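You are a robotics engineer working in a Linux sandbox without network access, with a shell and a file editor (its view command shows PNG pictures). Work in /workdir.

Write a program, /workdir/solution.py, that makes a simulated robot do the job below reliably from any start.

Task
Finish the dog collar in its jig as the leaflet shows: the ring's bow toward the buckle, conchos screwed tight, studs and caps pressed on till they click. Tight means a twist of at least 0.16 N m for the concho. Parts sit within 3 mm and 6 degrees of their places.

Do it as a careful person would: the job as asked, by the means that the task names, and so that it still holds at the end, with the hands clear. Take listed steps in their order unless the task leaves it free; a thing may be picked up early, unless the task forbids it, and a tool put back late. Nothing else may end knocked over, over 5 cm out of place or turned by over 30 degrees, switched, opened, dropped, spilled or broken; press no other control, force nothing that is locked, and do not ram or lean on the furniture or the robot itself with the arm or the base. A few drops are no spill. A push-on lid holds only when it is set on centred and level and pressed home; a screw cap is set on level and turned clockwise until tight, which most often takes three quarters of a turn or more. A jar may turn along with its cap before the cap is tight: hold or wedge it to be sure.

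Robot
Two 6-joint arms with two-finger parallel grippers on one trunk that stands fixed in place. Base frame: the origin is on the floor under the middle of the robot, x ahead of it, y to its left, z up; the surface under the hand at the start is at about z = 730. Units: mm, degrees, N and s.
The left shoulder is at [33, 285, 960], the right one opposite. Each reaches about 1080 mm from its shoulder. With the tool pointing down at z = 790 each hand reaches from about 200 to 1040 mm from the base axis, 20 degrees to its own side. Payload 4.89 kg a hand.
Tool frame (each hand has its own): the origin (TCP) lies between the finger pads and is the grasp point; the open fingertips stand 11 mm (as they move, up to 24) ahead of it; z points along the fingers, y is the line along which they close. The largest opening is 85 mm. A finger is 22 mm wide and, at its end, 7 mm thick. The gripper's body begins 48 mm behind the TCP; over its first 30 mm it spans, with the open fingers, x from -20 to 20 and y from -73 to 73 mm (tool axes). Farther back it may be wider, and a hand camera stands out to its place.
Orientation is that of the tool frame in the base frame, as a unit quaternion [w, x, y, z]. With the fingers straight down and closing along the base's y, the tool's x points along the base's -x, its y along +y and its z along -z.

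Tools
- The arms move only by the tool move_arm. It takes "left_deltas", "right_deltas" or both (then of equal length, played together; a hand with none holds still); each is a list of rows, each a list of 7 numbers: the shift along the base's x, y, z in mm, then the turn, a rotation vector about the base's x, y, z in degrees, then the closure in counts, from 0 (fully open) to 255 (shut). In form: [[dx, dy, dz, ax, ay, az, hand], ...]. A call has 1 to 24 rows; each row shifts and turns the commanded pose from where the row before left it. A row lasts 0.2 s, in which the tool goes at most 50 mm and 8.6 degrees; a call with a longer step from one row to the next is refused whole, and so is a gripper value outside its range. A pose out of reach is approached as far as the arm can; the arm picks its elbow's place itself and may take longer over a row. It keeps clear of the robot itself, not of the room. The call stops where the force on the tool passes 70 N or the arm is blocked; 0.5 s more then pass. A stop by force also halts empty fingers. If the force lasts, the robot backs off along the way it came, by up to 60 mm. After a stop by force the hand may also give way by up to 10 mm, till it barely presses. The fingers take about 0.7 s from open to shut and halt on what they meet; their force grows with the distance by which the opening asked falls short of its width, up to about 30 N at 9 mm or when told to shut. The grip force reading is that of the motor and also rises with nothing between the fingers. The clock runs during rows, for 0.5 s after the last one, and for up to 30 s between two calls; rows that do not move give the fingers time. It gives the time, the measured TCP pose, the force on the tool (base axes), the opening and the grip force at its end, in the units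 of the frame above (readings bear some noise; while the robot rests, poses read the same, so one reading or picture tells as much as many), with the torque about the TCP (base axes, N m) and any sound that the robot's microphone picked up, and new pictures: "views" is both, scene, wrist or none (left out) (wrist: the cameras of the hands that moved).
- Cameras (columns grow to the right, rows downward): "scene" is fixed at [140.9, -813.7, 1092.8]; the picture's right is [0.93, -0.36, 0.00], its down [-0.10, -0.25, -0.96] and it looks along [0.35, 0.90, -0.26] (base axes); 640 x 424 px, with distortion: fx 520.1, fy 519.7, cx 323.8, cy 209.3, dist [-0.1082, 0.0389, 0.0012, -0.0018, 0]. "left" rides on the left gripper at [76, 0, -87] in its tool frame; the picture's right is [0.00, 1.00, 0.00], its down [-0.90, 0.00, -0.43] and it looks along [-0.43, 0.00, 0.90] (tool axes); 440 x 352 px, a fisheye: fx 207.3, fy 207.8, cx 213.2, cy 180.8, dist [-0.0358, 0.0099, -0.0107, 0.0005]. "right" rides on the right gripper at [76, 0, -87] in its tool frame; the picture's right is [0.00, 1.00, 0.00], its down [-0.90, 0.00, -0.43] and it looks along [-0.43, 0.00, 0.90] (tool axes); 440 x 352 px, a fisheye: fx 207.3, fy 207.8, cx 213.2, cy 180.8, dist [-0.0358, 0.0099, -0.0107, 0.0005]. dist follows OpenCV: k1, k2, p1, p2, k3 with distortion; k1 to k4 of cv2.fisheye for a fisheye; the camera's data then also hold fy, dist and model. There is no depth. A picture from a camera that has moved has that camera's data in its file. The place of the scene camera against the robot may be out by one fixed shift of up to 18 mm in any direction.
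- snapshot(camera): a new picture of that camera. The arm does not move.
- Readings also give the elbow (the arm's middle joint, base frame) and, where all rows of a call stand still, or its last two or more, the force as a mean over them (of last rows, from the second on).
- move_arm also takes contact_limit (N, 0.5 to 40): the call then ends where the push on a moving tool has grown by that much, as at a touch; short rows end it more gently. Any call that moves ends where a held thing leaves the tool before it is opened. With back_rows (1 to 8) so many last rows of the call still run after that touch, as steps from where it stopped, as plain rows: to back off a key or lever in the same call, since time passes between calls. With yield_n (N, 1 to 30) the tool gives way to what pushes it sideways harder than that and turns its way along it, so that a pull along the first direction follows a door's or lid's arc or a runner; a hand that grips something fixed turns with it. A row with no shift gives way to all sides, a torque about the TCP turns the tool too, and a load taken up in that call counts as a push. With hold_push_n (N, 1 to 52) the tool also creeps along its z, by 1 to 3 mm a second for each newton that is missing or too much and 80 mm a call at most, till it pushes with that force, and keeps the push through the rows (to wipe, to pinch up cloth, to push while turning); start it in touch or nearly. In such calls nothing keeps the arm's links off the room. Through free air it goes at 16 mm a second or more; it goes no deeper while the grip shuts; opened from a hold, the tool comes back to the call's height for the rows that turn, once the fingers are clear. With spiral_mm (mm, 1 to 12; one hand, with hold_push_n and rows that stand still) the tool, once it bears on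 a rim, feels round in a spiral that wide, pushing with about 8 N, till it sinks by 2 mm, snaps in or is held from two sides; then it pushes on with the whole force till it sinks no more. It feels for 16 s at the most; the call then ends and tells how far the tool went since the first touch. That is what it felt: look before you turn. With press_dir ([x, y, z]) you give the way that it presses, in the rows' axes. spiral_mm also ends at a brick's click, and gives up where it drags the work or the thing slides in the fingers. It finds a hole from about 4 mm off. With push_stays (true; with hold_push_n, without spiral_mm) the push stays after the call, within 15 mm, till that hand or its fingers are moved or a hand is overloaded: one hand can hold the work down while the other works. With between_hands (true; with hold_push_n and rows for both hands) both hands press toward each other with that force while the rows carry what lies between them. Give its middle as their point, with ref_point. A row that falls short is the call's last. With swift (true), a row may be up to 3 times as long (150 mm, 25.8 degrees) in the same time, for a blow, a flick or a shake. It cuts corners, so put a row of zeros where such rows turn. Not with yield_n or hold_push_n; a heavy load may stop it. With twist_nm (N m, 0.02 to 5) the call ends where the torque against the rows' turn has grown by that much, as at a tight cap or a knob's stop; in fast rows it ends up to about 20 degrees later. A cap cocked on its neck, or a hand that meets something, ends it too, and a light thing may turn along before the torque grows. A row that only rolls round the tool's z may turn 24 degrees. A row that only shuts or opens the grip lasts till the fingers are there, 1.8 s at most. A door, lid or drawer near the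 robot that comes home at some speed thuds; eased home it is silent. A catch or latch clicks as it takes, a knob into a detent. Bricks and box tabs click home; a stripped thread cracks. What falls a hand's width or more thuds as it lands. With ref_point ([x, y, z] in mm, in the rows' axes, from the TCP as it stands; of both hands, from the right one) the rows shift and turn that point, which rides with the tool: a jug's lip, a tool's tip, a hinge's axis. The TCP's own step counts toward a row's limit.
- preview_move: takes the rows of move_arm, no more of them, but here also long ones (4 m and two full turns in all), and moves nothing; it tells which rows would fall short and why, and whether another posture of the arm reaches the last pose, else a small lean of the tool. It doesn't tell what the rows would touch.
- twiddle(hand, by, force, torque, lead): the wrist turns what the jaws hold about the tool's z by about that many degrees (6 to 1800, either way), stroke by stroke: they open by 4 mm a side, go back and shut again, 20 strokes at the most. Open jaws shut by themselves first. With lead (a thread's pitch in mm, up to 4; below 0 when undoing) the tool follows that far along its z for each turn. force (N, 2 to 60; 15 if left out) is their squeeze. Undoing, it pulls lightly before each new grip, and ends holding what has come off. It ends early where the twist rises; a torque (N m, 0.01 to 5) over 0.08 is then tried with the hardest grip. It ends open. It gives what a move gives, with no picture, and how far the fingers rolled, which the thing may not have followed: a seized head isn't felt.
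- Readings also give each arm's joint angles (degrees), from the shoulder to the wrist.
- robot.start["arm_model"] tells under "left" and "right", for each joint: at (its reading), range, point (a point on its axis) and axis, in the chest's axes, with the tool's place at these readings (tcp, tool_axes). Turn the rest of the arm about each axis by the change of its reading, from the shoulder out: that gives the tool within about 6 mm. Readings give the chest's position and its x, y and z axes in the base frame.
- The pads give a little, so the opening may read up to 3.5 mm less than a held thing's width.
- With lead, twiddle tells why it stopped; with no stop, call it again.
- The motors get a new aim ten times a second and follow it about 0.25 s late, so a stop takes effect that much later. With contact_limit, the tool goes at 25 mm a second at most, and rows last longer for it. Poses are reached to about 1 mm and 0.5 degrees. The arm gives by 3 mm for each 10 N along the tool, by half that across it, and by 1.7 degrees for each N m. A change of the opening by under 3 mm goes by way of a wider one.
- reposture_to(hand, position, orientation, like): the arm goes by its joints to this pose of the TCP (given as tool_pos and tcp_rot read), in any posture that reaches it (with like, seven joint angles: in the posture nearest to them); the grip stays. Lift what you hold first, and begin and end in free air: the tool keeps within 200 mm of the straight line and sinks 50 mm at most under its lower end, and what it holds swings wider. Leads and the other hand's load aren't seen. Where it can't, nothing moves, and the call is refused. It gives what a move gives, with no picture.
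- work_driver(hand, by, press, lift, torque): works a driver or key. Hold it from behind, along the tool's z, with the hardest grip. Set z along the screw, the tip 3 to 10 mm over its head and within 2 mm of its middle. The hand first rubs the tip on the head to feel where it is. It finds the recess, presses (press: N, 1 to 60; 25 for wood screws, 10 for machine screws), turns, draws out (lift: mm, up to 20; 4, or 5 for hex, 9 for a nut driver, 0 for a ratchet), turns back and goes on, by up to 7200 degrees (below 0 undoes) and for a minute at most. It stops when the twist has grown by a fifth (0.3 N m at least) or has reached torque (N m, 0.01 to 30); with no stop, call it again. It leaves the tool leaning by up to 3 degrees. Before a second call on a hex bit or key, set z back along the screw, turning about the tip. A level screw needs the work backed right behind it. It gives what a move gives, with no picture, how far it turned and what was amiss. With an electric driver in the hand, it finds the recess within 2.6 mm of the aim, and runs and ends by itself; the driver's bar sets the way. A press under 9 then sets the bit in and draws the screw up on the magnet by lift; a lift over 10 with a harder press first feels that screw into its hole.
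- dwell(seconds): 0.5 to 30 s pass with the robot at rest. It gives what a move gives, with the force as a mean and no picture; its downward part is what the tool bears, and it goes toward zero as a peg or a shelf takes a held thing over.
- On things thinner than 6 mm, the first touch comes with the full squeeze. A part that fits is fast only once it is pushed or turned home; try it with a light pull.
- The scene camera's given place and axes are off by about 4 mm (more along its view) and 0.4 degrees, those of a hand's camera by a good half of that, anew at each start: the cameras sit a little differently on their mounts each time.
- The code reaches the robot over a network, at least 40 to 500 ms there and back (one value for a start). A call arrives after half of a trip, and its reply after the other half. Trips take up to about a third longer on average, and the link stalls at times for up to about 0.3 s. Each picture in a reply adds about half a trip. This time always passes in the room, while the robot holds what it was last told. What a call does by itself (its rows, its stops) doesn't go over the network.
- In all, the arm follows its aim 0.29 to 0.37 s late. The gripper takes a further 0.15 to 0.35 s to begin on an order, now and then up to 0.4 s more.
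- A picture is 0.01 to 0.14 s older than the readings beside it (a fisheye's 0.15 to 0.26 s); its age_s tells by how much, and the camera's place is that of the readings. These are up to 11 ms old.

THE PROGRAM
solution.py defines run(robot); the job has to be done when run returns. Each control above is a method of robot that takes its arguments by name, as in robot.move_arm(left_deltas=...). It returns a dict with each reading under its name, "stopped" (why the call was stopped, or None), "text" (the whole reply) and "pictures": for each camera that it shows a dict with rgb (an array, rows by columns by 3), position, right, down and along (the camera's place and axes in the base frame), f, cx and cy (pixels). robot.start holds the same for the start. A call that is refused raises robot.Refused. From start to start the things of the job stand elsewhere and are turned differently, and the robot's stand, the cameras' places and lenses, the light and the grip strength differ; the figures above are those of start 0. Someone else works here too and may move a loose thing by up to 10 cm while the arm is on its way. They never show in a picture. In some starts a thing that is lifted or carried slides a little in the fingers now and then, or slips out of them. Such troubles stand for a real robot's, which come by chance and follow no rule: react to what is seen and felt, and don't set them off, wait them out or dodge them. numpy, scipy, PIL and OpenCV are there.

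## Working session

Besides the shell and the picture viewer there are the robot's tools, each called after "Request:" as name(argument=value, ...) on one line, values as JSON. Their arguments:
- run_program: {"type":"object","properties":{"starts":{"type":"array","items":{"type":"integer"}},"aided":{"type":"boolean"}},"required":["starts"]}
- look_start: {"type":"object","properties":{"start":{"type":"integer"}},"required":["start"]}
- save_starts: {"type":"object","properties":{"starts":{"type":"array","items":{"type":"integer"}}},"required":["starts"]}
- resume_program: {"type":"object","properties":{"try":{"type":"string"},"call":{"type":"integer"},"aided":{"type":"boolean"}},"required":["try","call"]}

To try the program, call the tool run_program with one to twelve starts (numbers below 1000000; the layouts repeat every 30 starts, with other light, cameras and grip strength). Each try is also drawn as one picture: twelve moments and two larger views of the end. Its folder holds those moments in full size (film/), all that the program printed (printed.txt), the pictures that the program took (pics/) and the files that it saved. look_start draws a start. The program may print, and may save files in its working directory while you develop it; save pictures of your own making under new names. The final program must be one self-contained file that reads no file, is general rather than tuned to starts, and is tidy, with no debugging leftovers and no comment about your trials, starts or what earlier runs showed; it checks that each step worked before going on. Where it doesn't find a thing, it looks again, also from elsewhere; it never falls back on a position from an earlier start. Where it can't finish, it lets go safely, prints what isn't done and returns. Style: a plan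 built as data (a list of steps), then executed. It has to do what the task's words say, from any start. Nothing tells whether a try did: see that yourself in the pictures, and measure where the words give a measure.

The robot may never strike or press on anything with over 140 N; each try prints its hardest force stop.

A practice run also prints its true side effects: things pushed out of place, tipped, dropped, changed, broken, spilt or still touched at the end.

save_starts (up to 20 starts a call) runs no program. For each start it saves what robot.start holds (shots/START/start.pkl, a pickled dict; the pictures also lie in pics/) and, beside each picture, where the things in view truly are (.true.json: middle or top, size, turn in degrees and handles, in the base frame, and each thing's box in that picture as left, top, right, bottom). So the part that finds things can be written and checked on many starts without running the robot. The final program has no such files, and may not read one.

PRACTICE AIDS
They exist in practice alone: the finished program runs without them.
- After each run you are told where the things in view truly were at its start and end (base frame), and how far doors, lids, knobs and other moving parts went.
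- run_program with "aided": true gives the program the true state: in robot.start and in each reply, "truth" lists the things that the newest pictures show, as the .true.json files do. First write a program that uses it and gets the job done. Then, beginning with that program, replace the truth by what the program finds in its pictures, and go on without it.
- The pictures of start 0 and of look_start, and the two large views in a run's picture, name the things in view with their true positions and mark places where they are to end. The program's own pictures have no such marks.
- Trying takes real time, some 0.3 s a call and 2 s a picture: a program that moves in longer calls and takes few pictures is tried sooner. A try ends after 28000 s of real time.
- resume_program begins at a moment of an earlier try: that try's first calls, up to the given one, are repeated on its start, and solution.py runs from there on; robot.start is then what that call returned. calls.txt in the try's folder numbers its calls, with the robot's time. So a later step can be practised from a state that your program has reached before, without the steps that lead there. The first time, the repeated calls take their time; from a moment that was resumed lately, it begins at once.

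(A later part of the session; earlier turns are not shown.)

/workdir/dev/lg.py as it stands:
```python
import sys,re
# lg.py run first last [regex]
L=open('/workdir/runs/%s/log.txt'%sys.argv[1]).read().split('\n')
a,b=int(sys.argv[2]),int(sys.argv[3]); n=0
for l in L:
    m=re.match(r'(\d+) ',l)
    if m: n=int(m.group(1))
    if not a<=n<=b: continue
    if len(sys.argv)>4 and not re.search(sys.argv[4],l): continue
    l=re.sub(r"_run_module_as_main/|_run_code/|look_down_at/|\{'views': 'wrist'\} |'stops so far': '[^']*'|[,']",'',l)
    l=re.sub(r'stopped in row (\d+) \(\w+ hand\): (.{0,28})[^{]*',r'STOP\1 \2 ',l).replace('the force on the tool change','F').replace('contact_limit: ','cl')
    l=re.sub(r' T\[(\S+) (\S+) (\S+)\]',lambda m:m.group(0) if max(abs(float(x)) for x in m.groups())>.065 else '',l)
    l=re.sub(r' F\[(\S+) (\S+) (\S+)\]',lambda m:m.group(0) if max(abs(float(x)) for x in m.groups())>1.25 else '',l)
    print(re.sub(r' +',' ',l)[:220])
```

```bash
cd /workdir; python3 - <<'E'
import re,numpy as np
for run in ('018_start60','018_start69','018_start70','018_start74'):
    seq=[];print(run)
    def flush():
        global seq
        if len(seq)>3:
            a=np.array([s[1] for s in seq if s[0]=='3']);b=np.array([s[1] for s in seq if s[0]=='1'])
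            print('  n',len(a),'w',seq[-1][2],'after move',np.round(a[:9],2),'mean %.2f sd %.2f max %.2f | rest mean %.2f sd %.2f'%(a[3:].mean(),a[3:].std(),a.max(),b[3:].mean(),b[3:].std()) if len(b)>4 else '')
        seq=[]
    on=False
    for l in open('runs/%s/log.txt'%run):
        if 'torque grew' in l: flush(); on=True; print('  stop',re.search(r' T(\[.*?\])',l).group(1),re.search(r'j6 \S+',l).group(0),end=''); continue
        m=re.search(r'screw n(\d+) .* T\[(\S+), (\S+), (\S+)\] w(\S+)',l)
        if m and on: seq.append((m.group(1),float(m.group(4)),m.group(5)))
        elif on: flush(); on=False
E
grep -h -o "heard': '[^']*'" runs/01[89]*/log.txt | sort | uniq -c
```

```text
018_start60
  stop [-0.03, 0.0, -0.14] j6 -59  n 27 w 26.0 after move [0.16 0.12 0.15 0.22 0.24 0.2  0.21 0.09 0.1 ] mean 0.13 sd 0.08 max 0.24 | rest mean 0.07 sd 0.05
  stop [0.01, -0.04, -0.07] j6 164  n 83 w 25.6 after move [0.14 0.08 0.07 0.07 0.02 0.09 0.15 0.21 0.15] mean 0.12 sd 0.08 max 0.28 | rest mean 0.08 sd 0.06
  stop [-0.02, 0.03, 0.0] j6 163  n 83 w 24.6 after move [0.19 0.18 0.15 0.14 0.07 0.08 0.06 0.   0.1 ] mean 0.12 sd 0.08 max 0.29 | rest mean 0.09 sd 0.07
  stop [0.01, 0.03, 0.0] j6 152  n 55 w 25.3 after move [ 0.22  0.12  0.18  0.11  0.11  0.08 -0.03  0.12  0.26] mean 0.12 sd 0.08 max 0.27 | rest mean 0.10 sd 0.07
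  stop [-0.05, -0.03, -0.2] j6 -51  n 29 w 25.6 after move [0.13 0.15 0.18 0.22 0.2  0.17 0.11 0.14 0.07] mean 0.11 sd 0.07 max 0.23 | rest mean 0.09 sd 0.05
  stop [-0.02, -0.02, 0.01] j6 144  n 78 w 25.9 after move [ 0.14  0.15  0.15  0.1   0.04  0.05 -0.04  0.1   0.2 ] mean 0.11 sd 0.07 max 0.24 | rest mean 0.08 sd 0.06
  stop [-0.01, 0.01, -0.11] j6 163  n 83 w 25.5 after move [0.11 0.06 0.07 0.04 0.01 0.12 0.23 0.23 0.2 ] mean 0.12 sd 0.08 max 0.28 | rest mean 0.09 sd 0.07
  stop [-0.03, -0.03, 0.08] j6 165  n 83 w 25.4 after move [0.22 0.21 0.16 0.15 0.12 0.03 0.03 0.   0.19] mean 0.12 sd 0.08 max 0.30 | rest mean 0.09 sd 0.07
018_start69
  stop [-0.02, -0.03, -0.1] j6 -53  n 5 w 24.8 after move [0.15 0.13 0.19 0.19 0.25] mean 0.22 sd 0.03 max 0.25 | rest mean 0.23 sd 0.06
  stop [-0.01, -0.04, -0.18] j6 40  n 32 w 25.3 after move [0.18 0.21 0.19 0.24 0.28 0.29 0.23 0.23 0.15] mean 0.15 sd 0.10 max 0.29 | rest mean 0.12 sd 0.07
  stop [-0.01, 0.07, 0.05] j6 -150  n 19 w 25.3 after move [0.3  0.22 0.17 0.17 0.11 0.05 0.02 0.01 0.23] mean 0.13 sd 0.08 max 0.30 | rest mean 0.11 sd 0.08
  stop [0.04, -0.04, -0.17] j6 64  n 26 w 25.5 after move [0.12 0.22 0.24 0.25 0.28 0.23 0.25 0.22 0.13] mean 0.17 sd 0.08 max 0.30 | rest mean 0.12 sd 0.07
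  stop [-0.05, 0.0, -0.04] j6 -165  n 38 w 25.1 after move [0.26 0.22 0.22 0.14 0.11 0.09 0.03 0.03 0.15] mean 0.15 sd 0.10 max 0.36 | rest mean 0.11 sd 0.07
018_start70
  stop [0.04, -0.02, -0.18] j6 -40  n 5 w 24.7 after move [0.15 0.19 0.24 0.24 0.34] mean 0.29 sd 0.05 max 0.34 | rest mean 0.24 sd 0.04
  stop [0.0, 0.0, -0.08] j6 -40  n 13 w 24.8 after move [0.18 0.19 0.17 0.2  0.26 0.19 0.15 0.12 0.09] mean 0.24 sd 0.10 max 0.41 | rest mean 0.18 sd 0.08
  stop [-0.02, 0.0, -0.12] j6 -47  n 6 w 24.8 after move [0.09 0.06 0.18 0.18 0.24 0.3 ] mean 0.24 sd 0.05 max 0.30 | rest mean 0.18 sd 0.07
018_start74
  stop [-0.01, 0.03, -0.18] j6 -57  n 28 w 25.7 after move [0.17 0.14 0.16 0.22 0.25 0.26 0.21 0.22 0.21] mean 0.17 sd 0.08 max 0.30 | rest mean 0.12 sd 0.05
  stop [0.03, 0.05, -0.05] j6 163  n 37 w 25.2 after move [0.2  0.23 0.18 0.12 0.08 0.05 0.11 0.26 0.24] mean 0.15 sd 0.08 max 0.35 | rest mean 0.10 sd 0.06
  stop [0.1, -0.02, -0.18] j6 47  n 32 w 25.6 after move [0.15 0.11 0.19 0.2  0.23 0.27 0.26 0.21 0.2 ] mean 0.17 sd 0.07 max 0.27 | rest mean 0.12 sd 0.06
  stop [-0.04, 0.01, -0.02] j6 -141  n 56 w 25.2 after move [ 0.23  0.23  0.19  0.15  0.09  0.05 -0.02  0.18  0.27] mean 0.16 sd 0.09 max 0.35 | rest mean 0.11 sd 0.07
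  stop [0.08, -0.01, 0.02] j6 45  n 32 w 25.4 after move [-0.01  0.07  0.08  0.08  0.11  0.08  0.15  0.14  0.14] mean 0.15 sd 0.07 max 0.27 | rest mean 0.10 sd 0.05
  stop [0.0, 0.02, 0.04] j6 -159  n 2 w 25.7 after move [0.35 0.26] 
     25 heard': 'snap'
```

```bash
cd /workdir; for r in 60 69 70 74; do echo == $r; python3 dev/lg.py 018_start$r 0 3000 'STEP (cone|stone|rivet)|set_on/lower|press/|heard|lowered' | python3 -c "
import sys,re
out='';k=False
for l in sys.stdin:
    if 'STEP' in l: print(out[:330]); out=l.strip()[7:-3]+': '; continue
    m=re.search(r'lowered \[.*?\] (\S+) (\[.*\])',l)
    if m: out+='h%s%s '%m.groups(); continue
    m=re.search(r' ([lr]) (\S+) n\d+ .*?p\[\S+ \S+ (\S+)\]',l)
    F=re.search(r'F\[\S+ \S+ (\S+)\]',l)
    out+='%s-%s z%s%s%s%s; '%(m.group(1),m.group(2)[:5],m.group(3),' F'+F.group(1) if F else '',' STOP' if 'STOP' in l else '',' SNAP' if 'snap' in l else '')
print(out[:330])"; done
```

```text
== 60
l-set_o z785.8; h1.44[0.08 -0.16] l-set_o z794.4 STOP; h5.80[-0.14 0.12] 
rivet cap at +225.5: l-set_o z791.7 STOP; h3.80[0.13 -0.58] l-press z790.3 STOP SNAP; 
rivet cap at +194.5: l-set_o z791.8 F1.6 STOP; h3.70[-0.17 -0.38] l-press z790.3 STOP SNAP; l-set_o z785.2; h2.20[0.17 0.08] l-set_o z784.8 F2.5; h2.00[-0.14 -0.40] l-set_o z784.7 F3.7; h3.10[-0.22 -0.56] l-set_o z790.7 STOP; h4.70[0.02 -0.58] l-set_o z791.1 STOP; h4.80[-0.26 -0.10] r-set_o z795.2 STOP; h9.00[-0.87 0.11] r-set_o
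cone at +164: 
cone at +164: 
cone at +164: 
cone at +36: l-set_o z789.1 STOP; h2.20[-0.44 -0.17] l-press z786.2 STOP; l-press z786.2 STOP; 
cone at +36: l-set_o z790.6 F1.8 STOP; h2.80[0.54 0.04] l-set_o z790.4 STOP; h2.60[-0.65 0.03] l-press z789.9 STOP; l-press z790.0 STOP; 
cone at +36: l-set_o z794.7 F1.3 STOP; h8.20[-0.19 -0.59] l-set_o z794.4 STOP; h7.90[-0.22 0.12] l-set_o z792.9 STOP; h6.40[1.18 -0.28] l-set_o z792.6 STOP; h6.10[0.38 0.72] l-set_o z792.4 STOP; h5.90[-0.71 1.15] l-set_o z791.9 STOP; h5.40[-0.82 -0.38] l-set_o z791.6 STOP; h5.10[-0.93 -1.28] l-set_o z792.3 STOP; h5.80[0.47 -1.28
cone at -36: 
cone at -36: 
cone at -36: 
cone at -164: 
cone at -164: 
cone at -164: 
stone at +136: 
== 69
l-set_o z784.6 F2.7; h1.67[-0.93 0.23] l-set_o z795.3 STOP; h6.60[0.93 -0.52] l-set_o z795.3 STOP; h6.60[-0.07 -0.22] l-set_o z794.5 F-0.8 STOP; h5.80[1.08 0.41] 
rivet cap at +225.5: l-set_o z793.1 F1.3 STOP; h6.50[-0.12 -1.64] l-set_o z790.6 STOP; h3.98[0.36 1.04] l-press z790.6 F2.3 STOP; l-press z790.6 F2.1 STOP; l-relea z789.8 F2.27 SNAP; 
rivet cap at +225.5: l-set_o z799.2 STOP; h11.10[-0.14 -0.42] l-set_o z798.9 STOP; h10.81[-0.12 -0.01] l-set_o z798.4 F-0.3 STOP; h10.27[1.79 0.39] l-set_o z798.5 STOP; h10.37[0.79 1.08] l-set_o z798.0 STOP; h9.89[0.24 1.83] l-set_o z798.3 STOP; h10.19[-1.06 0.23] l-set_o z798.1 F2.0 STOP; h9.97[-0.91 -1.22] l-set_o z797.6 F0.1 
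rivet cap at +225.5: 
rivet cap at +194.5: 
rivet cap at +194.5: 
rivet cap at +194.5: l-set_o z790.5 STOP; h7.30[-0.08 -0.41] l-set_o z790.4 STOP; h7.19[-1.12 0.71] l-set_o z790.9 STOP; h7.71[2.50 -0.23] l-set_o z784.7 F0.3; h1.50[0.45 1.47] l-set_o z784.8 STOP; h2.90[0.23 0.34] l-set_o z789.1 STOP; h6.20[-0.44 0.53] l-set_o z791.1 STOP; h5.10[-0.43 0.77] r-set_o z791.3 STOP; h4.40[0.66 -0.00
cone at +164: r-set_o z787.3 F3.5; h0.50[-0.61 -0.03] r-press z786.5 F1.9 STOP SNAP; 
cone at +36: r-set_o z786.2 F1.6 STOP SNAP; h-0.40[-0.02 -0.62] r-press z786.1 STOP; 
cone at -36: r-set_o z785.7 STOP; h-0.40[0.15 -0.34] r-press z785.7 STOP; r-press z785.7 STOP; 
cone at -36: r-set_o z796.4 F9.7 SNAP; r-set_o z791.6 STOP; h4.20[-1.23 -1.26] r-set_o z792.2 STOP; h4.80[0.07 0.44] r-set_o z793.8 STOP; h6.40[1.51 0.30] r-set_o z791.8 STOP; h4.40[-0.17 0.48] r-set_o z791.4 STOP; h4.00[-0.69 0.09] r-set_o z790.7 STOP; h3.30[-1.31 -0.45] r-set_o z791.0 STOP; h3.60[-1.41 -0.66] r-set_o z791.2 ST
cone at -36: 
cone at -164: 
cone at -164: 
cone at -164: 
stone at +136: r-set_o z786.2 STOP SNAP; h-0.50[-0.15 0.06] r-press z786.2 STOP; 
stone at +64: r-set_o z786.7 F2.1; h0.20[0.16 -0.32] r-press z785.5 F1.3 STOP SNAP; 
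stone at -64: r-set_o z796.3 F1.8 STOP; h10.60[0.23 -0.34] r-set_o z788.3 F1.7 STOP; h2.60[-0.14 0.43] r-press z786.1 F1.8 STOP; r-press z786.1 F0.8 STOP; 
stone at -64: 
stone at -64: 
stone at -136: r-set_o z789.6 STOP; h3.30[0.34 0.93] r-set_o z788.2 F0.2 STOP; h1.90[0.24 -0.57] r-press z785.7 F0.4 STOP; r-press z785.7 STOP; 
stone at -136: 
stone at -136: 
== 70
l-set_o z784.5; h0.90[-0.69 0.71] l-set_o z789.9 STOP; h2.10[-0.48 0.11] 
rivet cap at +225.5: l-set_o z791.2 STOP; h3.98[0.29 0.31] l-press z789.9 STOP SNAP; 
rivet cap at +194.5: l-set_o z790.5 STOP; h3.61[1.05 0.95] l-press z789.5 STOP SNAP; l-set_o z786.0; h3.40[0.72 -0.35] l-set_o z784.8; h1.70[0.03 -0.15] l-set_o z786.0; h3.30[-0.52 0.44] l-set_o z790.3 F0.0 STOP; h4.60[0.33 -0.10] l-set_o z790.6 STOP; h4.90[0.38 0.26] l-set_o z792.0 F-1.9 STOP; h5.90[0.63 -0.27] 
cone at +164: l-set_o z787.9 STOP SNAP; h0.30[-0.97 -0.24] l-press z787.1 F1.4 STOP; 
cone at +36: l-set_o z786.5 F2.7 SNAP; h-0.40[-0.04 0.26] l-press z786.5 STOP; 
cone at -36: l-set_o z786.6 STOP SNAP; h-0.30[-0.01 0.54] l-press z786.6 F0.3 STOP; 
cone at -164: l-set_o z787.4 F2.1; h0.20[-0.19 0.37] l-press z786.1 STOP SNAP; 
stone at +136: r-set_o z789.9 STOP; h3.10[0.81 -1.46] r-set_o z787.5 F3.5; h0.70[-0.62 0.72] r-press z786.4 STOP SNAP; 
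stone at +64: r-set_o z790.5 F0.2 STOP; h2.70[-1.06 -0.44] r-set_o z791.3 STOP; h3.50[1.78 0.37] r-set_o z790.8 STOP; h3.00[0.61 -0.40] r-set_o z791.3 F1.3 STOP; h3.50[0.32 1.34] r-set_o z791.4 STOP; h3.60[-0.89 2.00] r-set_o z787.4 F2.5 SNAP; h-0.40[-1.12 0.67] r-press z787.5 F0.4 STOP; 
stone at -64: r-set_o z786.3 F4.4 SNAP; h-0.40[-0.14 -0.02] r-press z786.3 F1.4 STOP; 
stone at -136: r-set_o z787.6 STOP SNAP; h-0.70[-0.05 0.06] r-press z787.6 STOP; 
== 74
l-set_o z784.9; h0.93[0.46 0.07] l-set_o z789.9 F1.6; h0.80[0.11 0.51] 
rivet cap at +225.5: l-set_o z791.4 STOP; h3.90[0.08 -0.74] l-press z790.5 STOP SNAP; 
rivet cap at +194.5: l-set_o z790.6 STOP; h3.90[-0.22 -0.14] l-press z789.3 STOP SNAP; l-set_o z785.0; h2.00[0.23 -0.16] l-set_o z788.6 STOP; h6.50[-0.96 -0.71] l-set_o z784.6 F1.6; h1.40[1.33 -0.18] l-set_o z790.6 STOP; h4.70[0.54 -0.37] r-set_o z790.5 STOP; h4.30[-0.37 0.37] r-set_o z792.9 F1.3 STOP; h6.80[0.60 -0.08] 
cone at +164: r-set_o z788.3 STOP; h1.90[-0.36 0.20] r-press z785.4 F-0.2 STOP SNAP; 
cone at +36: r-set_o z787.3 STOP SNAP; h-0.20[-0.64 0.46] r-press z787.2 STOP; 
cone at -36: r-set_o z788.8 F3.8; h0.30[0.02 1.13] r-press z787.7 STOP SNAP; 
cone at -164: r-set_o z789.4 STOP; h2.30[0.50 0.79] r-press z786.6 STOP SNAP; 
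stone at +136: r-set_o z788.9 F-0.1 STOP; h1.70[-0.62 0.23] r-press z786.4 F0.7 STOP SNAP; 
stone at +64: 
```

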